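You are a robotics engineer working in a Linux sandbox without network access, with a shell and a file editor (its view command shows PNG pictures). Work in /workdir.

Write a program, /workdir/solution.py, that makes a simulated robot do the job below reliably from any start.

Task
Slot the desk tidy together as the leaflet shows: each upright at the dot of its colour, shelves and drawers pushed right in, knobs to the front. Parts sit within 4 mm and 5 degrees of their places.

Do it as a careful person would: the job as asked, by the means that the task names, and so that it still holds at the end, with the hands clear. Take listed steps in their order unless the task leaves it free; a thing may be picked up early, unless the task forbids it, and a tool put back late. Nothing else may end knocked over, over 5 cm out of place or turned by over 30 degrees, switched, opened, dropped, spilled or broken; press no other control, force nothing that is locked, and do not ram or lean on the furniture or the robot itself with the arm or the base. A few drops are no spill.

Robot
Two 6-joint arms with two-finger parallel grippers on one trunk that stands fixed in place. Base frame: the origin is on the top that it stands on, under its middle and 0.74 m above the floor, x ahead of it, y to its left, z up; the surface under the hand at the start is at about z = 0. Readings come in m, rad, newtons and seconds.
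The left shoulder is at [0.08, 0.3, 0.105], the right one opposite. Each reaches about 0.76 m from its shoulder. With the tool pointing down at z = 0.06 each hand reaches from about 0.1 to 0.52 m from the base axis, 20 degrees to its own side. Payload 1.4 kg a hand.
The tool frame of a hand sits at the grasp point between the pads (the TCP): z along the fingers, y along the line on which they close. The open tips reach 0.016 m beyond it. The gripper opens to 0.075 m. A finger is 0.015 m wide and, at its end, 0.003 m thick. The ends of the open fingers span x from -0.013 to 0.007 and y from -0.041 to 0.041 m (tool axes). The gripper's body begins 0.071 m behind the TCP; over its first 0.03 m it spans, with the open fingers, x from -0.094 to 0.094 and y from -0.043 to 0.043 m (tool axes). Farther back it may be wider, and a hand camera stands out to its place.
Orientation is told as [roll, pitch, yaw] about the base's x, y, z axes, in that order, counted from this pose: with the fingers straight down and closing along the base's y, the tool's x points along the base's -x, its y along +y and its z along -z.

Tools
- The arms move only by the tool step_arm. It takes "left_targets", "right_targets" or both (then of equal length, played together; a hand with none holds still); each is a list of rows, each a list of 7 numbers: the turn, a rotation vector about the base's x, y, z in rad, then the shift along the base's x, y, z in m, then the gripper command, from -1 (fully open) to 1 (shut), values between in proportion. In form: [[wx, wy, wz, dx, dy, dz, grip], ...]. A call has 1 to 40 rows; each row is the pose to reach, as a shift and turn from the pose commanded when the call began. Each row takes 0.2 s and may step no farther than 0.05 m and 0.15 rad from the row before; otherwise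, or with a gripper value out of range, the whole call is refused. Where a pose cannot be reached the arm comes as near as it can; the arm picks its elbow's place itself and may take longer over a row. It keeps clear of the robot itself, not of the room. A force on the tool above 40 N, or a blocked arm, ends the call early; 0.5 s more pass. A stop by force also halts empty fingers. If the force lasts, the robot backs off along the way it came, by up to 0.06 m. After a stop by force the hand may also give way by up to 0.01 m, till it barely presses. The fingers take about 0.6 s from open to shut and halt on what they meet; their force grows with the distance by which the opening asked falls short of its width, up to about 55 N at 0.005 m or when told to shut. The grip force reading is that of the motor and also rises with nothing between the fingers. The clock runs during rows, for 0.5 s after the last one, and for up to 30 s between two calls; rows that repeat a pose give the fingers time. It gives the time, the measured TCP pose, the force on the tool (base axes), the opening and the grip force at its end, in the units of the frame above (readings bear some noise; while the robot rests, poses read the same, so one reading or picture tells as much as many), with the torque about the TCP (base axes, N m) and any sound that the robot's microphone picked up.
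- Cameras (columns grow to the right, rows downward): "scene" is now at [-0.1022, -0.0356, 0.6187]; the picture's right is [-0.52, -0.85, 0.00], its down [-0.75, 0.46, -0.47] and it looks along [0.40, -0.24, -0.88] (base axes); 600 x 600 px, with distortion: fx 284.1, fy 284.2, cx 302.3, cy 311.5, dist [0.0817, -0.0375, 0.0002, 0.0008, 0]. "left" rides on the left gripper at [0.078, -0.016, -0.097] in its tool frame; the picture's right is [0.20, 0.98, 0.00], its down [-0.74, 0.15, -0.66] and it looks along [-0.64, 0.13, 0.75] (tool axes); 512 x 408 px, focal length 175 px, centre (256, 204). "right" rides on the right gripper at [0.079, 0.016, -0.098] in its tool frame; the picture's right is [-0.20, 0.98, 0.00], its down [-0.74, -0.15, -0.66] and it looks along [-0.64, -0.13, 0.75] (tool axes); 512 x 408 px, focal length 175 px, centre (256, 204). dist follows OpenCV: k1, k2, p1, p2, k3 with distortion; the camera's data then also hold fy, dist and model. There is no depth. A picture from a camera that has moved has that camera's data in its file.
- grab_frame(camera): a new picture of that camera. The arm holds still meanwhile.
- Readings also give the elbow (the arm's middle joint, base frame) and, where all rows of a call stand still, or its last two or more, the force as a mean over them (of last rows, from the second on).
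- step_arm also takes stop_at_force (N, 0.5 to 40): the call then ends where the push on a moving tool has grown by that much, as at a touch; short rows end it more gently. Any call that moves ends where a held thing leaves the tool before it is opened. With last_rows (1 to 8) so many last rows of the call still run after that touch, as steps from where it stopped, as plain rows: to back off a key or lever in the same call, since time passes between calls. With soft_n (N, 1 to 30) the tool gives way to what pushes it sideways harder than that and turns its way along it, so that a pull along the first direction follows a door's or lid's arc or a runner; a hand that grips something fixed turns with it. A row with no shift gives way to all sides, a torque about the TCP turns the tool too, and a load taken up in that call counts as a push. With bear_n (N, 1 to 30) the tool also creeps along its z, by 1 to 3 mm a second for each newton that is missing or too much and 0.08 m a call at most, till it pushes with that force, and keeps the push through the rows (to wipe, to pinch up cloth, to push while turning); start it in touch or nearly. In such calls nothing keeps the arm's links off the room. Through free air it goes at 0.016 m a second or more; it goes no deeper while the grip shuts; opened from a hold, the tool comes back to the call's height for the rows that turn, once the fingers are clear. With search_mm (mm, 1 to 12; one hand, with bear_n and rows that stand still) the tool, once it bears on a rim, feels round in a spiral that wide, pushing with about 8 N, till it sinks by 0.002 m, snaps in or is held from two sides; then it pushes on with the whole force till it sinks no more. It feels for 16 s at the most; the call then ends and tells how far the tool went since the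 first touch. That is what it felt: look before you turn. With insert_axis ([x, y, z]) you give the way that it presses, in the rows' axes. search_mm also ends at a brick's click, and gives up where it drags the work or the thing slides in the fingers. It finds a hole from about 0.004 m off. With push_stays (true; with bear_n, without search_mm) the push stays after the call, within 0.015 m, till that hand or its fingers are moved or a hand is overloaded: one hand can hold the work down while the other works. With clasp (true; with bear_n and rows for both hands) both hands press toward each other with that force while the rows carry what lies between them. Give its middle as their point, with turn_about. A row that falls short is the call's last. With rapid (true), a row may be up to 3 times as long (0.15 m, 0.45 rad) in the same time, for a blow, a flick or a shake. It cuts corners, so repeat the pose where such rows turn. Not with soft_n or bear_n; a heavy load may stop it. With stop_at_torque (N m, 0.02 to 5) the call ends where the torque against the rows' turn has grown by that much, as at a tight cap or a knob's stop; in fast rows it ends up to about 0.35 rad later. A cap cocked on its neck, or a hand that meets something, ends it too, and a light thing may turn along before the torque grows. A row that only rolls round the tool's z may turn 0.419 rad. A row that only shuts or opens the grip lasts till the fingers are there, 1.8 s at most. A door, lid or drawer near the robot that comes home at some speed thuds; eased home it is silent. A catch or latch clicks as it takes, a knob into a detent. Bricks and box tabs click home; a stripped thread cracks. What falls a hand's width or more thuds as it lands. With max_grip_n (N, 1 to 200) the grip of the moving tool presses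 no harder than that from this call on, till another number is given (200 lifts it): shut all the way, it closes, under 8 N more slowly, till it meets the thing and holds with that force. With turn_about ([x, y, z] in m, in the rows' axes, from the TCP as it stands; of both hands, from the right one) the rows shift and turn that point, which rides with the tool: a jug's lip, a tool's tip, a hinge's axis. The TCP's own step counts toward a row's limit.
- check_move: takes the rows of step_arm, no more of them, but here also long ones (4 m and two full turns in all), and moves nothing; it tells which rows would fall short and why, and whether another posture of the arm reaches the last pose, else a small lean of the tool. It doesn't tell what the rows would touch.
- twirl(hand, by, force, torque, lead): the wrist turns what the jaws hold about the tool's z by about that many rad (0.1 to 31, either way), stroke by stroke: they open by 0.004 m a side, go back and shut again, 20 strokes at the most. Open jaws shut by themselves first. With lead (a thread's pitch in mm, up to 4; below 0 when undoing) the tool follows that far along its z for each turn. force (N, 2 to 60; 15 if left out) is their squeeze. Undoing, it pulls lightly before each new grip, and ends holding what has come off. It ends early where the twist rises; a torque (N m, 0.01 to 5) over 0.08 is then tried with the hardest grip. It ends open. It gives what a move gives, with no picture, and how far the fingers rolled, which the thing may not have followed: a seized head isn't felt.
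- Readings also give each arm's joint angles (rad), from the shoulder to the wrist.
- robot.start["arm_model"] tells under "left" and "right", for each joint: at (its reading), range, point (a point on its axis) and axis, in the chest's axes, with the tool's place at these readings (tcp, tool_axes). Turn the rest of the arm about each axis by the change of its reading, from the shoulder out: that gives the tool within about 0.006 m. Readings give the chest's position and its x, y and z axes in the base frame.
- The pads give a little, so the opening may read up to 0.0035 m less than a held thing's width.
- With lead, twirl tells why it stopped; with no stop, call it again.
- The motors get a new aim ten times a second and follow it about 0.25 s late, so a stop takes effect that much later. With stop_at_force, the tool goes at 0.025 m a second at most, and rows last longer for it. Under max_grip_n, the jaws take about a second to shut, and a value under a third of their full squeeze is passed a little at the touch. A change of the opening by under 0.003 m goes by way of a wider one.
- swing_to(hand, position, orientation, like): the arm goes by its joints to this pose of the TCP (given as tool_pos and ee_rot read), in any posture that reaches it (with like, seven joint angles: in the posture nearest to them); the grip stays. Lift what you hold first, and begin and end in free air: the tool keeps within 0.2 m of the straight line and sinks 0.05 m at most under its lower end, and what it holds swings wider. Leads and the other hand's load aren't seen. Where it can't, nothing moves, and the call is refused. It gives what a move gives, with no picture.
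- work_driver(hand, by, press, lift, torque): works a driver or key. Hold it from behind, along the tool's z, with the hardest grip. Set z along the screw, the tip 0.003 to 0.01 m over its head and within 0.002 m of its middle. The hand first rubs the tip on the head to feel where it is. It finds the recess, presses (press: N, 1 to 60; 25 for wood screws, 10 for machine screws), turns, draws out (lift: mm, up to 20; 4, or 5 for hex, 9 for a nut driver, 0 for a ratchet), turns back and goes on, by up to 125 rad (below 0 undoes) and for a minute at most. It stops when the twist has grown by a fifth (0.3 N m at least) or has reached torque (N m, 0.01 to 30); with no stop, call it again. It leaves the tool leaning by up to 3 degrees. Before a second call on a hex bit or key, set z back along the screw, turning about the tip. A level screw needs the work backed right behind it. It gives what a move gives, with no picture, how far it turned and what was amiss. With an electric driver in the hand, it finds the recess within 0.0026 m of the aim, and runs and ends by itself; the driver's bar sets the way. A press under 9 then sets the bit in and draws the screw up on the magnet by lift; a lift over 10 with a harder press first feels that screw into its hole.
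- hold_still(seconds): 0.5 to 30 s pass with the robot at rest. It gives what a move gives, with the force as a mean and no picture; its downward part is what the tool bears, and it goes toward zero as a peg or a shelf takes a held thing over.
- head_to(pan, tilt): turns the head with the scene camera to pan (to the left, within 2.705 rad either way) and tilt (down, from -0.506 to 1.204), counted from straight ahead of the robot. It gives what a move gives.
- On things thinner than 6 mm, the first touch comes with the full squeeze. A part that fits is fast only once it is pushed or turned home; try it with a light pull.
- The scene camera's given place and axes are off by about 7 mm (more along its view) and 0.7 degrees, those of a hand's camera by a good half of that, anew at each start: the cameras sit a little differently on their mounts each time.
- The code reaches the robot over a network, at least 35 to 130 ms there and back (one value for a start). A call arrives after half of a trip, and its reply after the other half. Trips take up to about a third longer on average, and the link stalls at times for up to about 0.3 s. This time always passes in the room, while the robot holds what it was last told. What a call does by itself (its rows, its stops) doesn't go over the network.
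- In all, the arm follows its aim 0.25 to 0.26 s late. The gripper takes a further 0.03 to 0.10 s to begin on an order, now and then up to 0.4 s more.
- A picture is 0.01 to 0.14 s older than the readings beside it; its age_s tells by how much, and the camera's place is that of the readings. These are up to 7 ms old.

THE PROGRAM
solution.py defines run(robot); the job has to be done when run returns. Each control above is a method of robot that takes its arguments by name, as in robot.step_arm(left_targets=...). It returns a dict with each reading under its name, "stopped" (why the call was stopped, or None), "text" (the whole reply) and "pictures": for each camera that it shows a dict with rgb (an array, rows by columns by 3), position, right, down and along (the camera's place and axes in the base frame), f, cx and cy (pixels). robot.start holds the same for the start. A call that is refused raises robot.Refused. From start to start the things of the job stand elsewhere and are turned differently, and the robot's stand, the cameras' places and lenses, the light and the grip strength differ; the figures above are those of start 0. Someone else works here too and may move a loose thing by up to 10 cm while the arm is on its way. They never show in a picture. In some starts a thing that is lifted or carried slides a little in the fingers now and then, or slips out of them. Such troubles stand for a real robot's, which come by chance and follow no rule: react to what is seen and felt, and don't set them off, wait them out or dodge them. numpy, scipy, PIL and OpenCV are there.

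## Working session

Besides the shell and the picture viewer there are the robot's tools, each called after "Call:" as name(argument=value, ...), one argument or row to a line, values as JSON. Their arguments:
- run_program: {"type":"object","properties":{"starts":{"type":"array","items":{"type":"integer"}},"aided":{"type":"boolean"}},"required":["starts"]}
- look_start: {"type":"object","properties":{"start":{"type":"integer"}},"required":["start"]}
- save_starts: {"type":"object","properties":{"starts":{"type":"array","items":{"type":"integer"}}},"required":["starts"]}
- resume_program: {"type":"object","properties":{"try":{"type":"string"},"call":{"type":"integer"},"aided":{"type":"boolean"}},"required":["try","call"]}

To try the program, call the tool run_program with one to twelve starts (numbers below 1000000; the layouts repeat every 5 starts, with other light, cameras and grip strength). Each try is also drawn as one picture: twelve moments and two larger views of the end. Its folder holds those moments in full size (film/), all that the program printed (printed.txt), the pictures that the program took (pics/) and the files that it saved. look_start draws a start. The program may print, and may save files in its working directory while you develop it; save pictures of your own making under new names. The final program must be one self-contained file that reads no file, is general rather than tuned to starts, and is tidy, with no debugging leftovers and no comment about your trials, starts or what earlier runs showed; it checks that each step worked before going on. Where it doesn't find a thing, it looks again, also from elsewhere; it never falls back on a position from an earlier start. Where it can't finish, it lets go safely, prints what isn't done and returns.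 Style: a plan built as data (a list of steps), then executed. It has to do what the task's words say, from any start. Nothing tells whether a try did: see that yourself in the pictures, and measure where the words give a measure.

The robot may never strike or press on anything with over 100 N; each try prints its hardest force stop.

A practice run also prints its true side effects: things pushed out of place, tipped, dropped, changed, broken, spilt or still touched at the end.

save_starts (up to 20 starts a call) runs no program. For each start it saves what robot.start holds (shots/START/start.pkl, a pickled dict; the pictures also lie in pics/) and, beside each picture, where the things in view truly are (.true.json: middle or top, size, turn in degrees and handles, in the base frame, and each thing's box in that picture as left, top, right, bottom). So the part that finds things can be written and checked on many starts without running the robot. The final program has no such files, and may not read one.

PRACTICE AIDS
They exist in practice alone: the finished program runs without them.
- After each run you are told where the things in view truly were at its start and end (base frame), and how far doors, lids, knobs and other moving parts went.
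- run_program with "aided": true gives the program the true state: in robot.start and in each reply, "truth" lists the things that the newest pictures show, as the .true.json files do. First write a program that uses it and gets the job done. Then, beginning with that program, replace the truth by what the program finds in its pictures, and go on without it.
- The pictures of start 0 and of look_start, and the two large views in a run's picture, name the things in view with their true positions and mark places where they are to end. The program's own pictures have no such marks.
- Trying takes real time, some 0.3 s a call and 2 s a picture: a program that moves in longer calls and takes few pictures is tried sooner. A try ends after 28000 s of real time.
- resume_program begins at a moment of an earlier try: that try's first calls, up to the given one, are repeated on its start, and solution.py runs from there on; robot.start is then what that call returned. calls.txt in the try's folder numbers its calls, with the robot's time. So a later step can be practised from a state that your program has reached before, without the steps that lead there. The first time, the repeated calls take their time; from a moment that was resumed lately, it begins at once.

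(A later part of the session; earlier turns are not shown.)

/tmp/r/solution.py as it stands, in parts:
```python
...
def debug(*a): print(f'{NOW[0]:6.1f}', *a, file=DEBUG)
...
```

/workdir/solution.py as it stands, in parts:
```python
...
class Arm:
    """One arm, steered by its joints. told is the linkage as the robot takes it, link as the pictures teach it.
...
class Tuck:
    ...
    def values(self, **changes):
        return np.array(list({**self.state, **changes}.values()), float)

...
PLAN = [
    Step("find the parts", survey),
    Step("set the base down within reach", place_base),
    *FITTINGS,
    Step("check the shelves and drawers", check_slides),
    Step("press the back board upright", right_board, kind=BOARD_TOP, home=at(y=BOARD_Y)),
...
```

```bash
cd /workdir; cat src/h_bench.py
```

```text
# ---------------------------------------------------------------- what is known of the table

PARKED = np.array([-0.3, -0.87, 1.9, -0.5, 1.57, 0.0])
PARKED_ARM = Hull(grid((-0.2, 0.14), (0.22, 0.38), (0, 0.7)))
SHELVES = ("shelf 1", "shelf 2", "shelf 3")
DRAWERS = ("pink drawer", "mint drawer", "purple drawer")
STANDING = ("base", "long holder", "short holder", "shelf rest", *DRAWERS)
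SEATED = ((1, 1, 0.3), 0.7), ((4, 4, 1), (2, 2, 3))
UNSEATED = (2, 1.5), (5, 3), (9, 4)


def grip_pose(point, facing, lean):
    """A tool pose at a point (mm): camera facing that way round z, fingers leaning the same way (degrees)."""
    return at(*point) @ spin(z=facing * DEG) @ spin(y=-lean * DEG) @ frame(TOOL_DOWN)


def hand_room(arm, poses):
    """For many tool poses: the joints' leeway, or less far out, near the robot's body and in shunned postures."""
    joints = arm.link.joints(poses)
    told, places = arm.told.unfold(np.nan_to_num(joints))
    parts = told @ arm.mount, poses @ arm.mount, told, told @ at(-15, -28, -75), told @ at(-15, 28, -75)
    ends = [pose[..., :3, 3] for pose in parts]
    points = np.stack([places[..., 2, :], places[..., 3, :], *ends], axis=-2)
    x, y, z = np.moveaxis(points, -1, 0)
    trunk = np.hypot(x + 0.22 * np.maximum(z - 0.04, 0), y) - np.interp(z, (0.1, 0.13), (0.062, 0.04))
    gaps = np.min([trunk, COLUMN.distance(points - arm.told.foot),
                   PARKED_ARM.distance(points * (1, -arm.link.side, 1))], axis=0)
    gaps -= (LINK_RADIUS, LINK_RADIUS, CAMERA_RADIUS, CAMERA_RADIUS, 0.03, 0.03, 0.03)
    shunned = np.any(norm((joints[..., None, :] - arm.shunned) * JOINT_LEVER) < 0.025, axis=-1)
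    slack = FULL_STRETCH - norm(places[..., 2, :] - places[..., 0, :])
    return np.min([leeway(joints), 5 * slack, 4 * gaps.min(-1), np.where(shunned, -0.035, 1)], axis=0)


def unpacked_kit():
    """All things by name, the parts sitting in their holders."""
    shapes = {"base": base_shape(), "back board": board_shape(), "panda rail": rail_shape(),
              "lemon panel": panel_shape(), "shelf rest": rest_shape(),
              "long holder": Shape([block(-125, 125, -55, 55, 0, 20, "pine")]),
              "short holder": Shape([block(-80, 80, -50, 50, 0, 20, "pine")])}
    for colour, grooves in zip(SLOT_X, ((0, 1), (1, "panel"), ("panel", 2), (2, 0))):
        shapes[colour + " upright"] = upright_shape(colour, *grooves)
    shapes.update({name: shelf_shape() for name in SHELVES})
    shapes.update({name: drawer_shape(name.split()[0]) for name in DRAWERS})
    things = {name: Thing(name, shape) for name, shape in shapes.items()}
    for name, seat in (("lemon panel", at(0, -36, 5)), ("panda rail", at(0, 0, 5)), ("back board", at(0, 36, 0))):
        things[name].put(things["long holder"], seat)
    for colour, x in zip(SLOT_X, (-57, -19, 19, 57)):
        things[colour + " upright"].put(things["short holder"], at(x))
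    for name, x in zip(SHELVES, (-88, 0, 88)):
        things[name].put(things["shelf rest"], at(x, 0, 14))
    return things


class Doubt:
    """The joint uncertainty (mm, degrees) of the arms' offsets, the scene camera's seat and the things' places."""

    def __init__(self, spreads):
        ends = np.cumsum([len(values) for values in spreads.values()])
        self.span = {owner: np.arange(end - len(spreads[owner]), end) for owner, end in zip(spreads, ends)}
        self.matrix = np.diag(np.concatenate(list(spreads.values())) ** 2.0)

    def widen(self, owner, spreads):
        self.matrix[self.span[owner], self.span[owner]] += np.square(spreads)

    def rows(self, eye, thing):
        """How each error would move a thing in the picture of a camera, as twists."""
        rows = np.zeros((6, len(self.matrix)))
        rows[:, self.span[eye]], rows[:, self.span[thing]] = -eye.twists, thing.twists
        return rows

    def spreads(self, owner):
        """Independent corrections (columns), each one spread large."""
        return np.linalg.cholesky(self.matrix[np.ix_(self.span[owner], self.span[owner])])

    def tilt(self, eye):
        """By how many degrees a camera may be turned from its pose."""
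        return np.linalg.norm(eye.twists[3:] @ self.spreads(eye)) / np.sqrt(3) / DEG

    def explains(self, eye, thing, twist, noise):
        rows = self.rows(eye, thing)
        return twist @ np.linalg.solve(rows @ self.matrix @ rows.T + noise, twist) < 20

    def learn(self, eye, thing, twist, noise):
        """Shares out a seen misplacement among its likely causes; a surprising one means that the thing moved."""
        rows = self.rows(eye, thing)
        for spread in (0, 3, 10, 60):
            self.widen(thing, (spread, spread, spread / 2))
            if self.explains(eye, thing, twist, noise):
                break
        else:
            rows[:, self.span[eye]] = 0
        expected = rows @ self.matrix @ rows.T + noise
        debug("  learn", thing.name, spread, round(twist @ np.linalg.solve(expected, twist), 1))
        gain = np.linalg.solve(expected, rows @ self.matrix).T
        self.matrix = self.matrix - gain @ expected @ gain.T
        for owner, span in self.span.items():
            owner.correct(gain[span] @ twist)


class Bench:
    """The arms, the things, and the looking and travelling that every step needs.

    hold is the hold on the part that is being carried, if any; fitted tells which part each step has put in.
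    """

    def __init__(self, robot):
        self.robot = robot
        self.arms = [Arm(robot, hand) for hand in HANDS]
        self.things = unpacked_kit()
        self.base, self.hold, self.fitted = self.things["base"], None, {}
        self.head, self.zones = Head(robot, self.arms), [leaflet_zone(-1, 1)]
        self.doubt = Doubt({self.head: (6, 6, 9, 0.7, 0.7, 0.7),
                            **{arm: (0.7, 0.7, 1, 3, 2.3, 3.3, 2, 2, 2) for arm in self.arms},
                            **{thing: (0, 0, 0) for thing in self.things.values()}})

    def known(self):
        return [thing for thing in self.things.values() if thing.root.seat is not None]

    def standing(self):
        return [thing for thing in self.known() if thing.carrier is None]

    def carried(self, carrier):
        return [thing for thing in self.things.values() if thing.carrier is carrier]

    def loose(self, names):
        """Those of some parts that are not in the tidy yet."""
        return [self.things[name] for name in names if self.things[name].carrier is not self.base]

    def group(self, root, pose):
        """The bodies of a thing and of what sits in it, if it stood at a pose."""
        return [(root.shape, pose)] + [(thing.shape, pose @ thing.seat) for thing in self.carried(root)]

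    def strangers(self, root):
        return [thing.body for thing in self.known() if thing.root is not root]

    def other(self, arm):
        return self.arms[1 - self.arms.index(arm)]

    def obstacles(self, but=()):
        unseen = [UNSEEN] * (len(self.known()) < len(self.things))
        fixtures = [(hull, np.eye(4)) for hull in (*TRUNK, WALL, *self.zones, *unseen)]
        busy = [hull for arm in self.arms if self.carried(arm) and arm not in but for hull in arm.hulls()]
        return fixtures + busy + [thing.obstacle for thing in self.known() if thing not in but]

    # ------------------------------------------------------------ travelling

    def travel(self, arm, joints):
        load = self.carried(arm)
        sweep = Sweep(arm, self.obstacles(load + self.arms) + self.other(arm).hulls(), max(arm.opening, arm.width),
                      [(thing.shape, thing.seat) for thing in load])
        searches = [(0.025, 0.04, 30)] * bool(load) + [(0.025, 0, 24), (0.016, 0, 50), (0.009, 0, 120)]
        for margin, droop, rounds in searches:
            corners = Route(sweep, arm.joints, joints, margin, droop).corners(rounds)
            if corners is not None:
                break
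        else:
            raise Trouble(f"there is no free way for the {arm.hand} arm")
        debug("travel", arm.hand, [part.name for part in load], droop, margin, len(corners), round(norm(np.diff(corners, axis=0) * JOINT_LEVER).sum(), 2), joints)
        path = []
        for first, last in zip(corners, corners[1:]):
            count = 4 + int(norm((last - first) * JOINT_LEVER) / 0.026)
            path += list(first + np.sin(np.linspace(0, np.pi / 2, count + 1)[1:, None]) ** 2 * (last - first))
        arm.move(path)

    def park(self, arm):
        if np.abs(arm.joints - PARKED).max() > 0.15:
            self.travel(arm, PARKED)

    def stand_back(self):
        for arm in self.arms:
            self.park(arm)

    def reach(self, arm, pose):
        """Takes a hand to a pose, or one leaned a little from it, with the other arm out of the way if idle."""
        if not self.carried(self.other(arm)):
            self.park(self.other(arm))
        self.travel(arm, arm.solve(arm.link.eased(pose)))

    # ------------------------------------------------------------ looking

    def stand(self, thing, pose, spread):
        """Takes a thing to stand at a pose, give or take some millimetres."""
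        thing.put(None, pose)
        self.doubt.widen(thing, (spread, spread, spread / 2))

    def locate(self, view, root, area, tilt):
        """The likeliest pose of a thing in an area of the table, and the share of its outline that is found there."""
        others, found = self.strangers(root), [(0.0, 0.0, np.eye(4))]
        hidden = view.blind | view.covered([apply(pose, shape.hull.corners) for shape, pose in others], 0)
        turned = spin(z=-np.pi / 2 if root.place is None else heading(root.place))
        for colour, place in likely_places(view, self.group(root, turned), hidden, area, 4):
            place = place @ turned
            pixels_per_mm = view.pixels_per_mm(apply(place, root.shape.middle))
            twists = freedom(place, (4 + tilt, 4 + tilt, 4 * tilt), (tilt, tilt, 5))
            fit = Fit(view, self.group(root, place), twists, others, round(4 + (8 + 3 * tilt) * pixels_per_mm))
            if colour > 0.12 and fit.count > 30:
                found.append((fit.quality + colour, fit.quality, fit.motion @ place))
            debug("   candidate", round(colour, 2), round(fit.quality, 2), fit.count, tw(place), tw(fit.motion @ place))
        _, quality, pose = max(found, key=itemgetter(0))
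        debug("locate", root.name, round(quality, 2), tw(pose))
        return pose, quality

    def find(self, eye, view, root, area=None, play=1):
        """Finds a standing thing in a camera's picture and learns from that; gives the share of its outline seen.

        It is sought where it stood, then in an area of the table (two corners) or else round its old place.
        play is how much the camera may be bent away from its pose, counted from that of a hand in free air.
        """
        noise = eye.give @ eye.give.T * play ** 2

        def aligned():
            view.pose = eye.camera
            rows, loose = self.doubt.rows(eye, root), freedom(root.place, (3, 3, 0), (0, 0, 1.2))
            spread = rows @ self.doubt.matrix @ rows.T + noise + loose @ loose.T
            fit = Fit(view, self.group(root, root.place), np.linalg.cholesky(spread), self.strangers(root),
                      6 if eye is self.head else 16)
            debug("find", getattr(eye, "hand", "head"), root.name, round(fit.quality, 2), fit.count, tw(inverse(root.place) @ fit.motion @ root.place))
            keep("find", view, self.group(root, root.place), self.strangers(root), fit)
            return fit

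        fit = None if root.place is None else aligned()
        if fit is None or fit.quality < 0.6:
            area = root.place[:2, 3] + [[-0.13], [0.13]] if area is None else area
            pose, quality = self.locate(view, root, area, max(self.doubt.tilt(eye), 0.7))
            if quality > max(LIKELY, fit.quality + 0.08 if fit else 0):
                debug("PLACED", root.name, tw(pose), tw(root.place) if fit else "")
                if fit is None or not self.doubt.explains(eye, root, unscrew(pose @ inverse(root.place)), 25 * noise):
                    self.stand(root, pose, 60)
                self.doubt.learn(eye, root, unscrew(pose @ inverse(root.place)), 25 * noise)
                fit = aligned()
        if fit is None or not fit.is_likely:
            return 0.0
        seen = inverse(view.pose) @ fit.motion @ root.place
        self.doubt.widen(root, (0.3, 0.3, 0.1))
        self.doubt.widen(eye, 0.01 if eye is self.head else 0.08)
        self.doubt.learn(eye, root, unscrew(fit.motion), (fit.doubt + noise) * (SURE / fit.quality) ** 4)
        view.pose = eye.camera
        root.seat = root.place if eye is self.head else view.pose @ seen
        debug("  offsets", eye.link.offsets / DEG if eye is not self.head else tw(eye.fix), "place", tw(root.place)[[0, 1, 5]], "seen", tw(inverse(root.place) @ root.seat))
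        if root.name in DRAWERS:
            self.mind_knob(view, root, view.pose @ seen)
        return fit.quality

    def mind_knob(self, view, drawer, pose):
        """Takes a drawer that was seen at a pose to stand the other way round if its knob shows at the other end."""
        half_turn, others = spin(z=np.pi), self.strangers(drawer)
        here, there = (mark_votes(view, (drawer.shape, way), others) for way in (pose, pose @ half_turn))
        if there > here + 0.25:
            debug("KNOB", drawer.name, here, there)
            drawer.seat, drawer.place = drawer.seat @ half_turn, drawer.place @ half_turn

    def glance(self, area=None):
        """Looks over the whole table for things that are no longer where they were."""
        view = self.head.look()
        for root in self.standing():
            self.find(self.head, view, root, area)
        self.zones = leaflet_zones(view)
        debug("zones", [zone.bounds[:, 1].round(2) for zone in self.zones])

    def sight(self, arm, root, play=1):
        """Finds a thing that sits in no other in a new picture of a hand's camera; gives that picture or None."""
        view = arm.look()
        if root.carrier is not None:
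            view.blind |= self.other(arm).covers(view, 1)
            return view if self.refit(view, root, UNSEATED, 0.5) else None
        if self.doubt.tilt(arm) > 1.2:
            spreads, groups = self.doubt.spreads(arm), [self.group(thing, thing.place) for thing in self.standing()]
            arm.correct(spreads @ likely_bearing(view, groups, arm.twists @ spreads))
            debug("bearing", arm.hand, arm.link.offsets / DEG)
        return view if self.find(arm, view, root, play=play) else None

    def refit(self, view, part, spreads, least_quality):
        """Corrects a part's seat by a picture, trying wider (mm, degrees) spreads as needed; tells if it was found."""
        others, fits = [thing.body for thing in self.known() if thing is not part], []
        pixels_per_mm = view.pixels_per_mm(part.middle)
        for shifts, turns in spreads:
            reach = round(3 + 2 * pixels_per_mm * (np.max(shifts) + np.max(turns)))
            fits.append(Fit(view, [part.body], freedom(part.pose, shifts, turns), others, reach))
            debug("  refit", part.name, round(fits[-1].quality, 2), fits[-1].count, tw(inverse(part.pose) @ fits[-1].motion @ part.pose))
            keep("refit", view, [part.body], others, fits[-1])
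            if fits[-1].quality > SURE:
                break
        fit = fits[int(np.argmax([fit.quality - 0.04 * rank for rank, fit in enumerate(fits)]))]
        if fit.quality > least_quality:
            part.seat = part.seat @ inverse(part.pose) @ fit.motion @ part.pose
        return fit.quality > least_quality

    def viewpoints(self, point, size=0.0, facing=None, best_lean=15):
        """Hands and free poses, the best first, from which a thing of some size at a point can be seen."""
        options = []
        for arm, swing, lean, far in product(self.arms, range(-80, 81, 20), range(-15, 61, 15), (0.07, 0.11, 0.17)):
            outward = (point - arm.link.foot)[:2]
            ahead = np.arctan2(outward[1], outward[0]) if facing is None else facing
            pose = grip_pose(point / MM, ahead / DEG + swing, lean) @ shift(-0.2 * size, 0, -far)
            room = hand_room(arm, pose)
            if room > 0.05 and not self.carried(arm):
                cost = 0.003 * abs(lean - best_lean) + 0.002 * abs(swing) + 0.6 * abs(far - 0.1) + 0.3 * norm(outward)
                options.append((min(room, 0.15) - cost, arm, pose))
        given = []
        for arm, pose in best_first(options):
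            if (all(apart(pose, earlier) > 0.08 for earlier in given)
                    and Sweep(arm, self.obstacles(), arm.width).gaps(arm.solve([pose])).min() > 0.025):
                given.append(pose)
                yield arm, pose

    def inspect(self, root, accept=lambda view: True):
        """Looks at a standing thing from close by, from several sides if need be."""
        height = max(apply(pose, shape.hull.corners)[:, 2].max() for shape, pose in self.group(root, np.eye(4)))
        for _ in range(2):
            for arm, pose in islice(self.viewpoints(apply(root.pose, 0.7 * height * Z), height), 3):
                self.reach(arm, pose)
                view = self.sight(arm, root)
                if view and accept(view):
                    return
            self.stand_back()
            self.glance(TABLE)
        raise Trouble(f"the {root.name} cannot be made out")
```

```bash
cd /workdir; cat dev/e4.py; cat dev/build.sh; cat dev/prelude.py | head -150
```

```text
PEEK = False
def peek(t, tag, play=None):
    a = t.hold.arm; F = t.mouth[:3, :3].T @ a.force * t.signs; m = t.measured; seen = ''
    if PEEK and play != 0:
        with supposing(t.bench):
            view = a.look(); b = t.bench; r = b.base
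            fit = Fit(view, b.group(r, r.pose), freedom(view.pose, 2, 0.6), b.strangers(r), 8)
            r.seat = fit.motion @ r.pose
            refit_held(b, t.hold, view); seen = t.measured
    debug(f'  > {tag:8s}', m, 'F', F.round(1), 'seen', seen)
_run = run
def run(robot):
    try: _run(robot)
    finally: save_log()
def peek_push(b, a, step, depth): debug('  > nudge', round(depth, 1), ((b.base.pose @ step.mouth)[:3, :3].T @ a.force).round(1))
#!/bin/bash
cd /workdir; cat src/[a-y]_*.py dev/prelude.py "$@" > solution.py
import pickle, sys
np.set_printoptions(precision=2, suppress=True, linewidth=170)
LOG = []
def tw(T):
    t = pose_twist(T); return np.round(np.r_[t[:3] / MM, t[3:] / DEG], 2)
NOW = [0]
DEBUG = open('debug.txt', 'w', buffering=1) if __name__ != '__main__' and 'STUB' not in globals() else None
np.set_printoptions(legacy='1.25')
def debug(*a): print(f'{NOW[0]:6.1f}', *a, file=DEBUG)
NAMES = {}
def keep(tag, view, bodies, others, fit=None):
    if not hasattr(view, 'kept'): view.kept = cv2.imencode('.jpg', view.rgb.round().astype(np.uint8), [cv2.IMWRITE_JPEG_QUALITY, 96])[1]
    LOG.append(dict(tag=tag, t=NOW[0], rgb=view.kept, focal=view.focal, centre=view.centre, dist=view.dist, read=view.read, pose=view.pose.copy(), blind=np.packbits(view.blind),
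        bodies=[(NAMES.get(id(s)), p) for s, p in bodies], others=[(NAMES.get(id(s)), p) for s, p in others], motion=None if fit is None else fit.motion, quality=None if fit is None else fit.quality))
TRACE = []
def trace(a):
    r = a.reply; h = a.hand; NOW[0] = r['t']
    if r['stopped'] or 'reach' in r['text'] or 'sound' in r['text'] or 'heard' in r['text']: debug('NOTE', r['stopped'], [l for l in r['text'].split('\n') if not l.startswith(('left_', 'right_', 'chest', 'head', 't:'))])
    TRACE.append(dict(hand=h, t=r['t'], aim=a.aim.copy(), reading=a.joints.copy(), way=a.way.copy(), force=a.force.copy(), torque=np.array(r[h + '_torque']), q=np.array(r[h + '_joint angles']), pos=np.array(r[h+'_tool_pos']), text=r['text'][-300:]))
def which_layout(robot):
    L = robot.start.get('truth', [dict(name='desk tidy base', centre=(0.247, 0.114))])
    while isinstance(L, dict): L = L.get('things') or L.get('scene') or sum((v if isinstance(v, list) else [] for v in L.values()), [])
    c = [t['centre'] for t in L if t['name'] == 'desk tidy base'][0]
    return int(np.argmin([np.hypot(c[0] - x, c[1] - y) for x, y, _ in LAYOUTS['base']]))
def save_log():
    pickle.dump(TRACE, open('trace.pkl', 'wb'))
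    pickle.dump(LOG, open('log.pkl', 'wb'))
TRUE = {'desk tidy base': 'base', 'long board holder': 'long holder', 'short board holder': 'short holder', 'desk tidy leaflet': 'leaflet',
        'pink mini drawer': 'pink drawer', 'green mini drawer': 'mint drawer', 'purple mini drawer': 'purple drawer'}
LAYOUTS = {'base': [(0.257,-0.309,-95),(0.297,0.102,-74),(0.248,0.089,-84),(0.247,0.114,-91),(0.259,0.105,-112)],
 'long holder': [(0.42,-0.063,-93),(0.387,0.402,-89),(0.416,0.364,-94),(0.421,0.387,-90),(0.386,0.404,-75)],
 'short holder': [(0.327,-0.526,-90),(0.318,-0.13,-65),(0.2,-0.143,-88),(0.235,-0.119,-73),(0.146,-0.13,-68)],
 'shelf rest': [(0.171,-0.009,-65),(0.194,0.38,-69),(0.24,0.366,-85),(0.223,0.405,-77),(0.192,0.385,-101)],
 'pink drawer': [(0.18,-0.607,-117),(0.205,-0.274,-92),(0.224,-0.276,-92),(0.22,-0.269,-87),(0.237,-0.275,-94)],
 'mint drawer': [(0.194,-0.76,-120),(0.276,-0.393,-54),(0.199,-0.367,-89),(0.197,-0.368,-118),(0.254,-0.379,-55)],
 'purple drawer': [(0.452,-0.693,-85),(0.416,-0.303,-103),(0.362,-0.252,-83),(0.405,-0.18,-102),(0.48,-0.176,-73)]}
def set_layout(b, n):
    T = b.things
    NAMES.update({id(t.shape): k for k, t in T.items()})
    for k, v in LAYOUTS.items():
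        T[k].put(None, on_table(v[n][0], v[n][1], v[n][2] * DEG) @ shift(y=0.006 * ('drawer' in k)))
    for c, x in (('green', -57), ('red', -19), ('blue', 19), ('yellow', 57)): T[c + ' upright'].put(T['short holder'], shift(x * MM))
_kit = unpacked_kit
def unpacked_kit():
    things = _kit(); NAMES.update({id(t.shape): k for k, t in things.items()}); return things

def checkpoint(b, number):
    if 'STUB' in globals(): return ''
    name = lambda c: None if c is None else 'Ground' if c is Ground else getattr(c, 'name', None) or c.hand
    state = dict(number=number, t=NOW[0], things={k: (name(t.carrier), t.seat, t.place) for k, t in b.things.items()}, fitted={PLAN.index(s): p.name for s, p in b.fitted.items()}, doubt=b.doubt.matrix, head=(b.head.read, b.head.fix),
                 arms=[{k: v for k, v in vars(a).items() if k not in ('robot', 'link', 'told', 'reply')} for a in b.arms], links=[vars(a.link) for a in b.arms])
    pickle.dump(state, open(f'state{number}.pkl', 'wb')); return ''
def restore(b, state):
    owners = {**b.things, **{a.hand: a for a in b.arms}, None: None, 'Ground': Ground}
    for k, (c, seat, place) in state['things'].items(): t = b.things[k]; t.carrier, t.seat, t.place = owners[c], seat, place
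    b.fitted = {PLAN[k]: b.things[p] for k, p in state['fitted'].items()}
    b.doubt.matrix = state['doubt']; b.head.read, b.head.fix = state['head']
    for a, v, l in zip(b.arms, state['arms'], state['links']): vars(a).update(v); vars(a.link).update(l)
```

View /workdir/runs/035_start108/film/07_181s.png

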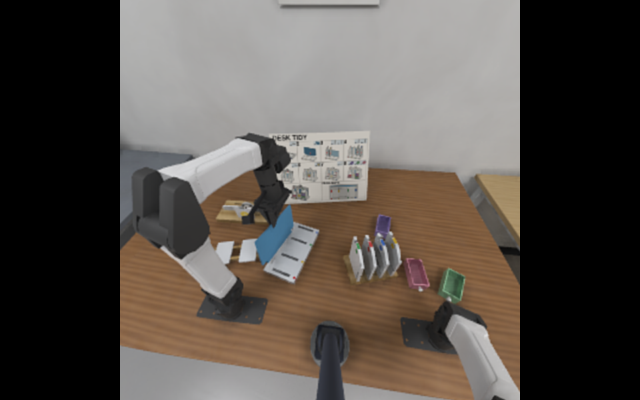

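```bash
cd /workdir; cat dev/e4.py > dev/e7.py; cat >> dev/e7.py <<'EOF'
del PLAN[3:]
_look = Arm.look
def _look2(self):
    grab = self.robot.grab_frame
    class R:
        def __getattr__(s, n): return getattr(rob, n)
        def grab_frame(s, **k):
            r = grab(**k); L = r.get('truth', [])
            while isinstance(L, dict): L = L.get('things') or L.get(k['camera']) or sum((v if isinstance(v, list) else [] for v in L.values()), [])
            debug('   TRUTH', [(t['name'], t.get('centre'), t.get('turn_deg', t.get('turn'))) for t in L if t['name'] in ('desk tidy base', 'back board')])
            return r
    rob, self.robot = self.robot, R()
    try: return _look(self)
    finally: self.robot = rob
Arm.look = _look2
EOF
dev/build.sh dev/e7.py; python3 -c "import ast;ast.parse(open('solution.py').read())"; head -c 600 shots/3/pics/*scene.true.json 2>/dev/null || ls shots/3
```

```text
{"time_s": 0.0, "things": [{"name": "desk tidy base", "centre": [0.247, 0.114, 0.01], "size": [0.222, 0.116, 0.02], "yaw": -91.0, "tilt": 0, "foot_top_z": [0.0, 0.02], "box": [215, 291, 314, 344]}, {"name": "red-dot upright", "centre": [0.227, -0.102, 0.077], "size": [0.009, 0.09, 0.143], "yaw": -73.0, "tilt": 0, "foot_top_z": [0.006, 0.148], "box": [351, 281, 374, 347]}, {"name": "yellow-dot upright", "centre": [0.249, -0.175, 0.077], "size": [0.009, 0.09, 0.143], "yaw": -73.0, "tilt": 0, "foot_top_z": [0.006, 0.148], "box": [386, 274, 410, 341]}, {"name": "green-dot upright", "centre": [0.21
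```

Call:
run_program(
  starts=[108],
  aided=true,
)

```text
start 108: the program ran to its end; ended at 169 s after 71 calls; force stops 0; side effects: none; picture: runs/036_start108/film.png
truly, at the start (base frame, m): desk tidy base middle [0.247, 0.114, 0.01], turned -91.0 degrees; red-dot upright middle [0.227, -0.102, 0.077], turned -73.0 degrees; yellow-dot upright middle [0.249, -0.175, 0.077], turned -73.0 degrees; green-dot upright middle [0.216, -0.065, 0.077], turned -73.0 degrees; blue-dot upright middle [0.238, -0.138, 0.077], turned -73.0 degrees; back board middle [0.457, 0.387, 0.065], turned -90.0 degrees; panda rail middle [0.421, 0.387, 0.039], turned -90.0 degrees; lemon panel middle [0.385, 0.387, 0.042], turned -90.0 degrees; small shelf board middle [0.203, 0.491, 0.017], turned -77.0 degrees; small shelf board middle [0.223, 0.405, 0.017], turned -77.0 degrees; small shelf board middle [0.244, 0.32, 0.017], turned -77.0 degrees; pink mini drawer middle [0.22, -0.269, 0.018], turned -87.0 degrees; green mini drawer middle [0.197, -0.368, 0.018], turned -118.0 degrees; purple mini drawer middle [0.405, -0.18, 0.018], turned -102.0 degrees; long board holder middle [0.421, 0.387, 0.01], turned -90.0 degrees; shelf rest middle [0.223, 0.405, 0.007], turned -77.0 degrees
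truly, at the end (base frame, m): desk tidy base middle [0.268, 0.157, 0.01], turned -15.0 degrees; red-dot upright middle [0.227, -0.102, 0.077], turned -73.0 degrees; yellow-dot upright middle [0.249, -0.175, 0.077], turned -73.0 degrees; green-dot upright middle [0.216, -0.065, 0.077], turned -73.0 degrees; blue-dot upright middle [0.238, -0.138, 0.077], turned -73.0 degrees; back board middle [0.28, 0.201, 0.065], turned -15.0 degrees; panda rail middle [0.421, 0.387, 0.039], turned -90.0 degrees; lemon panel middle [0.385, 0.387, 0.042], turned -90.0 degrees; small shelf board middle [0.203, 0.491, 0.017], turned -77.0 degrees; small shelf board middle [0.223, 0.405, 0.017], turned -77.0 degrees; small shelf board middle [0.244, 0.32, 0.017], turned -77.0 degrees; pink mini drawer middle [0.22, -0.269, 0.018], turned -87.0 degrees; green mini drawer middle [0.197, -0.368, 0.018], turned -118.0 degrees; purple mini drawer middle [0.405, -0.18, 0.018], turned -102.0 degrees
The desk tidy is together.
```

```bash
cd /workdir; cp /tmp/solution_034.py solution.py; grep -v -E "candidate|locate|learn|base pose|hold |rehearsal|push (left|right)" runs/036_start108/debug.txt | cut -c1-200 | tail -120; cut -c1-40 runs/036_start108/calls.txt | sed -n 14,30p | tr '\n' ';'
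```

```text
  31.9 bearing right [-0.01  0.27  0.23  2.24 -1.53  0.71]
  31.9 find right short holder 0.61 1191 [-0.91  0.24 -2.49 -2.12  0.62  0.1 ]
  31.9   offsets [ 0.19  0.   -0.1   1.3  -0.21 -0.08] place [ 235.62 -118.81  -73.17] seen [-0.37  0.3   0.35 -0.01  0.05 -0.02]
  31.9 colours (1, 3, 0, 2) [0.92 0.15 0.77 0.85] 2.6963882
  31.9 travel right [] 0 0.025 2 0.68 [-0.3  -0.87  1.9  -0.5   1.57  0.  ]
  39.6 travel left [] 0 0.025 2 0.68 [ 0.78 -0.21  2.01  1.07  1.57 -0.  ]
  47.6    TRUTH [('desk tidy base', [0.247, 0.114, 0.01], None), ('back board', [0.457, 0.387, 0.065], None)]
  47.6 bearing left [0.02 0.44 0.21 0.06 0.91 0.11]
  47.6 find left base 0.92 637 [ 0.12 -0.59  0.66 -0.47  0.3   0.4 ]
  47.6   offsets [ 0.12  0.13  0.18 -0.15  0.93 -0.23] place [245.43 114.12 -90.78] seen [ 0.05 -0.01  0.07  0.   -0.   -0.  ]
  47.6 STEP 1 set the base down within reach 
  47.6 stopover shelf 1 left [195.66 -84.58  20.     0.     0.   -73.18]
  47.6 stopover shelf 3 left [195.66 -84.58  20.     0.     0.   -73.18]
  47.6 stopover shelf 2 left [195.66 -84.58  20.     0.     0.   -73.18]
  47.6 stopover pink drawer right [ 310.   -272.46    0.     -0.     -0.   -135.  ]
  47.6 stopover mint drawer right [ 290.   -352.46    0.      0.      0.    -45.  ]
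  47.6 carry left 0.25 [265.   157.54  -0.     0.     0.   -15.  ]
  55.0 travel left [] 0 0.025 2 0.17 [0.68 0.11 1.92 1.1  1.55 0.67]
  57.8    TRUTH [('desk tidy base', [0.247, 0.114, 0.01], None), ('back board', [0.457, 0.387, 0.065], None)]
  57.8 find left base 0.92 682 [-1.76 -1.47  0.31 -0.35  0.24  0.2 ]
  57.8   offsets [ 0.23  0.24 -0.33 -0.02  0.97 -0.12] place [244.69 114.09 -90.65] seen [-0.69 -0.53  0.01 -0.11  0.1   0.08]
  59.7    TRUTH [('desk tidy base', [0.247, 0.114, 0.01], None), ('back board', [0.457, 0.387, 0.065], None)]
  59.7 find left base 0.92 675 [-0.24 -0.22 -0.48 -0.01  0.05  0.09]
  59.7   offsets [ 0.21  0.18 -0.35  0.06  0.95 -0.18] place [244.75 114.18 -90.64] seen [-0.19 -0.14 -0.3  -0.02  0.04  0.04]
  61.0   settle [ 1.12 -0.48  0.62  0.01 -1.65 -0.6 ] [-1.  1.  1. -1. -1.  1.] 0.59
  64.2 gripped base [-0.34 -0.34 -0.68 -0.16  0.07  0.22] 0.0633
  67.3   settle [ 2.04 -0.14  2.47 -2.33  0.    0.04] [-1. -1. -1.  1. -1.  1.] 0.82
  67.3    TRUTH [('desk tidy base', [0.248, 0.114, 0.034], None), ('back board', [0.457, 0.387, 0.065], None)]
  67.3   held base 0.84 716 [-0.35 -0.02  0.3   0.11  0.11 -0.21]
  67.3   held base 0.84 716 [-0.35 -0.02  0.3   0.11  0.11 -0.21]
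  67.3 travel left ['base'] 0.04 0.025 3 0.25 [ 0.44 -0.07  2.2   1.01  1.56  1.76]
  72.5    TRUTH [('desk tidy base', [0.266, 0.16, 0.035], None), ('back board', [0.457, 0.387, 0.065], None)]
  72.5   held base 0.84 718 [-0.31  0.03  0.27  0.11  0.12 -0.21]
  72.5   held base 0.84 718 [-0.31  0.03  0.27  0.11  0.12 -0.21]
  74.1   settle [-1.89 -2.09  4.   -7.95 -9.74 -5.27] [-1. -1.  1. -1. -1. -1.] 1.43
  81.1    TRUTH [('desk tidy base', [0.268, 0.157, 0.01], None), ('back board', [0.457, 0.387, 0.065], None)]
  81.1 find left base 0.92 666 [ 0.69 -0.81 -0.58 -0.09  0.15  0.13]
  81.1   offsets [ 0.23  0.24 -0.34 -0.05  1.   -0.14] place [265.67 156.56 -14.85] seen [-0.37 -0.15 -0.4  -0.05  0.1   0.  ]
  81.1 stopover shelf 1 left [195.17 -84.76  20.     0.     0.   -73.07]
  81.1 stopover shelf 3 left [195.17 -84.76  20.     0.     0.   -73.07]
  81.1 stopover shelf 2 left [195.17 -84.76  20.     0.     0.   -73.07]
  81.1 stopover pink drawer right [ 310.   -272.58    0.     -0.     -0.   -135.  ]
  81.1 stopover mint drawer right [ 290.   -352.58    0.      0.      0.    -45.  ]
  81.1 STEP 2 stand the back board in the base 
  81.1 find head base 0.88 191 [-0.12  0.15  0.09  0.02 -0.   -0.03]
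  81.1   offsets [ 0.17 -4.81  1.21 -0.09 -0.42 -0.21] place [265.61 156.58 -14.89] seen [0. 0. 0. 0. 0. 0.]
  81.1 find head shelf rest 0.84 147 [-0.25 -0.71 -0.21 -0.02 -0.    0.23]
  81.1   offsets [ 0.18 -4.81  1.2  -0.09 -0.42 -0.21] place [219.95 405.84 -76.28] seen [0. 0. 0. 0. 0. 0.]
  81.1 find head long holder 0.0 0 [0. 0. 0. 0. 0. 0.]
  81.1 find head short holder 0.69 612 [-1.08 -0.98 -0.17 -0.    0.1  -0.09]
  81.1   offsets [ 0.46 -4.98  1.36 -0.09 -0.45 -0.25] place [ 234.72 -119.7   -73.1 ] seen [0. 0. 0. 0. 0. 0.]
  81.1 find head pink drawer 0.82 157 [ 0.66  0.54  0.08  0.01 -0.02 -0.09]
  81.1   offsets [ 0.46 -4.99  1.35 -0.09 -0.45 -0.24] place [ 225.37 -267.67  -87.42] seen [0. 0. 0. 0. 0. 0.]
  81.1 find head mint drawer 0.9 76 [ 0.21 -0.05 -0.   -0.   -0.01  0.2 ]
  81.1   offsets [ 0.47 -4.98  1.35 -0.09 -0.45 -0.24] place [ 202.09 -370.42 -117.97] seen [0. 0. 0. 0. 0. 0.]
  81.1 find head purple drawer 0.81 94 [ 0.32  0.66  0.26  0.02 -0.01  0.29]
  81.1   offsets [ 0.47 -4.98  1.36 -0.09 -0.45 -0.24] place [ 408.61 -179.99 -102.57] seen [0. 0. 0. 0. 0. 0.]
  81.1 zones [array([-1.05, -0.55]), array([-0.17,  0.53]), array([0.75, 1.03])]
  86.0 travel left [] 0 0.025 3 0.68 [-0.13  0.4   1.16  1.45  1.57 -1.69]
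  95.9    TRUTH [('desk tidy base', [0.268, 0.157, 0.01], None), ('back board', [0.457, 0.387, 0.065], None)]
  95.9 find left long holder 0.67 489 [-7.23  3.51  0.5   0.18  0.77  0.11]
  95.9   offsets [ 0.26 -0.07 -0.47  0.41  0.9  -0.06] place [417.41 388.59 -89.96] seen [-4.6   1.51  0.86  0.19  0.66  0.12]
  97.8    TRUTH [('desk tidy base', [0.268, 0.157, 0.01], None), ('back board', [0.457, 0.387, 0.065], None)]
  97.8 find left long holder 0.75 492 [-3.18  0.79  0.56  0.16  0.93  0.02]
  97.8   offsets [ 0.23 -0.07 -0.45  0.48  0.65 -0.11] place [417.57 388.42 -89.97] seen [-2.63  0.54  0.37  0.1   0.67  0.01]
  97.8   refit back board 0.57 158 [ 0.05  0.14 -0.01  0.06  0.19  0.03]
  97.8   refit back board 0.56 157 [-0.09  0.93  0.16  0.44  0.26  0.05]
  99.0   settle [ 4.73 -0.51  0.69 -3.74  1.83  5.44] [ 1. -1.  1. -1.  1.  1.] 1.75
 100.1   settle [ 3.14  6.56 -7.34  9.95 -3.91  0.4 ] [ 1. -1.  1. -1.  1.  1.] 2.21
 101.1   settle [ 1.59  5.26 -6.9   2.99  2.07 -1.65] [ 1.  1. -1.  1. -1.  1.] 1.04
 105.6 gripped back board [ 0.56 -0.3   0.97  0.08 -0.02 -0.19] 0.0056
 108.5   settle [ 0.56 -1.82  6.1  -7.38  0.6   0.55] [-1. -1. -1.  1.  1. -1.] 0.91
 108.5    TRUTH [('desk tidy base', [0.268, 0.157, 0.01], None), ('back board', [0.456, 0.387, 0.09], None)]
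 108.5   held back board 0.49 159 [ 0.85 -0.08  0.14  0.23 -0.64 -0.07]
 108.5   held back board 0.78 158 [ 1.86  0.1  -1.    0.12 -0.02  0.  ]
 108.5 travel left ['back board'] 0.04 0.025 4 0.52 [0.3  0.05 1.77 1.37 1.43 0.04]
 116.2    TRUTH [('desk tidy base', [0.268, 0.157, 0.01], None), ('back board', [0.285, 0.206, 0.105], None)]
 116.2 find left base 0.92 395 [-2.69 -0.38 -1.51  0.05  0.28 -0.21]
 116.2   offsets [ 0.14  0.03 -0.37  0.28  0.63 -0.1 ] place [265.69 156.94 -14.86] seen [-1.7  -0.27 -1.16  0.03  0.27 -0.09]
 116.2   held back board 0.78 158 [ 1.85  0.08 -1.09  0.12 -0.08  0.05]
 116.2   held back board 0.8 157 [ 1.83  0.12 -1.33  0.09 -0.08  0.05]
 116.2 == tuck back board 0 [1 1 1]
 116.2 over table 106
 117.7   settle [-2.75  0.11 -2.65 -1.15 -1.72 -0.94] [ 1. -1.  1. -1. -1. -1.] 1.61
 117.7    TRUTH [('desk tidy base', [0.268, 0.157, 0.01], None), ('back board', [0.279, 0.205, 0.092], None)]
 117.7 find left base 0.91 373 [-1.54 -0.54 -0.57  0.    0.2  -0.26]
 117.7   offsets [ 0.08  0.04 -0.39  0.24  0.63 -0.07] place [265.47 156.78 -14.91] seen [-1.05 -0.4  -0.48  0.    0.16 -0.13]
 117.7   held back board 0.73 157 [ 1.8   0.05 -1.12  0.12  0.03  0.08]
 117.7   held back board 0.73 156 [ 1.78  0.1  -1.38  0.09  0.03  0.07]
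 117.7 over table 103
 119.0   settle [-0.12  2.78 -2.84  3.52  0.69 -2.58] [-1. -1.  1. -1. -1. -1.] 0.48
 119.0    TRUTH [('desk tidy base', [0.268, 0.157, 0.01], None), ('back board', [0.28, 0.204, 0.089], None)]
 119.0 find left base 0.91 380 [-0.58  0.48 -0.32  0.02  0.1   0.02]
 119.0   offsets [ 0.07  0.04 -0.4   0.22  0.63 -0.07] place [265.43 156.89 -14.9 ] seen [-0.39  0.3  -0.27  0.01  0.07  0.02]
 119.0   held back board 0.72 157 [ 1.85  0.06 -1.1   0.12 -0.06  0.09]
 119.0   held back board 0.72 157 [ 1.83  0.11 -1.34  0.09 -0.06  0.08]
 120.2   settle [-0.14  1.16 -0.66 -3.61 -0.76 -2.31] [-1.  1. -1.  1.  1. -1.] 1.36
 121.3   settle [-2.07 -6.19  5.87 -0.52 -2.14  2.79] [-1.  1. -1. -1.  1. -1.] 1.35
 122.3   settle [-0.86  2.52 -3.91  3.17  0.99 -1.04] [-1. -1.  1. -1. -1.  1.] 0.54
 122.3   > hover    [-3.47 -4.14 -5.76  2.91  7.06  0.01] F [ 0.5  3.  -0.5] seen 
 124.2   > touch    [-3.3  -4.84  0.54  2.95  6.95  0.12] F [-0.   0.7 -2.1] seen 
 127.9   > slide    [ 3.5  -5.29  1.31  3.03  6.14 -0.07] F [-3.1  0.4 -1.7] seen 
 129.9   > untilt   [ 1.53 -7.69  8.    3.78  2.08 -0.11] F [ 0.3 -0.6 -0.4] seen 
 131.4   > lift     [ 0.92 -7.3   5.3   3.32  2.08 -0.12] F [-0.   0.6  2.5] seen 
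 133.8   > sweep    [0.97 1.15 4.99 2.86 1.92 0.1 ] F [ 1.1 -4.   1.1] seen 
 136.3   > work in  [ 0.09  1.28 10.95  1.69  0.61  0.05] F [ 0.5  0.1 -0.8] seen 
 138.7   > work in  [-0.14  0.96 14.17  0.14  0.27  0.05] F [ 0.   0.8 -4.1] seen 
 138.7    TRUTH [('desk tidy base', [0.268, 0.157, 0.01], None), ('back board', [0.281, 0.201, 0.065], None)]
 138.7 find left base 0.83 432 [ 0.54 -0.64 -0.75  0.11 -0.09  0.12]
 138.7   offsets [ 0.07  0.04 -0.39  0.23  0.61 -0.08] place [265.42 156.85 -14.89] seen [ 0.45 -0.57 -0.72  0.1  -0.07  0.09]
 138.7   held back board 0.7 123 [ 1.88 -0.02 -1.12  0.05 -0.14  0.  ]
 138.7   held back board 0.67 151 [ 1.84  0.05 -1.51  0.02 -0.14 -0.02]
 138.7   > check    [ 0.15  0.69 14.3   0.2   0.48 -0.13] F [ 0.   0.8 -4.1] seen 
 144.3 travel left [] 0 0.025 2 0.73 [-0.3  -0.87  1.9  -0.5   1.57  0.  ]
 152.4 travel right [] 0 0.025 2 0.84 [ 1.1   0.24  1.4   0.71  1.43 -0.14]
 160.5    TRUTH [('desk tidy base', [0.268, 0.157, 0.01], None), ('back board', [0.28, 0.201, 0.065], None)]
 160.5 find right base 0.91 536 [-1.21  4.43  4.29  0.62  0.2   0.1 ]
 160.5   offsets [ 0.38  0.1   0.04  1.49 -0.01 -0.24] place [265.93 157.45 -14.71] seen [-0.29  0.89  1.15  0.15  0.03  0.03]
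 160.5 seen back board believed -0.0 [(0.91, -0.1), (0.91, -0.0), (0.13, -8.1), (0.0, -14.0)]
 160.5 travel right [] 0 0.025 2 0.85 [-0.3  -0.87  1.9  -0.5   1.57  0.  ]
14 57.8 s step_arm;15 58.0 s grab_frame;16 59.7 s step_arm;17 59.9 s grab_frame;18 61.0 s step_arm;19 62.6 s step_arm;20 64.2 s step_arm;21 65.9 s step_arm;22 67.3 s step_arm;23 67.5 s grab_frame;24 72.5 s step_arm;25 72.7 s grab_frame;26 74.1 s step_arm;27 76.7 s step_arm;28 77.8 s step_arm;29 79.4 s step_arm;30 81.1 s step_arm;
```

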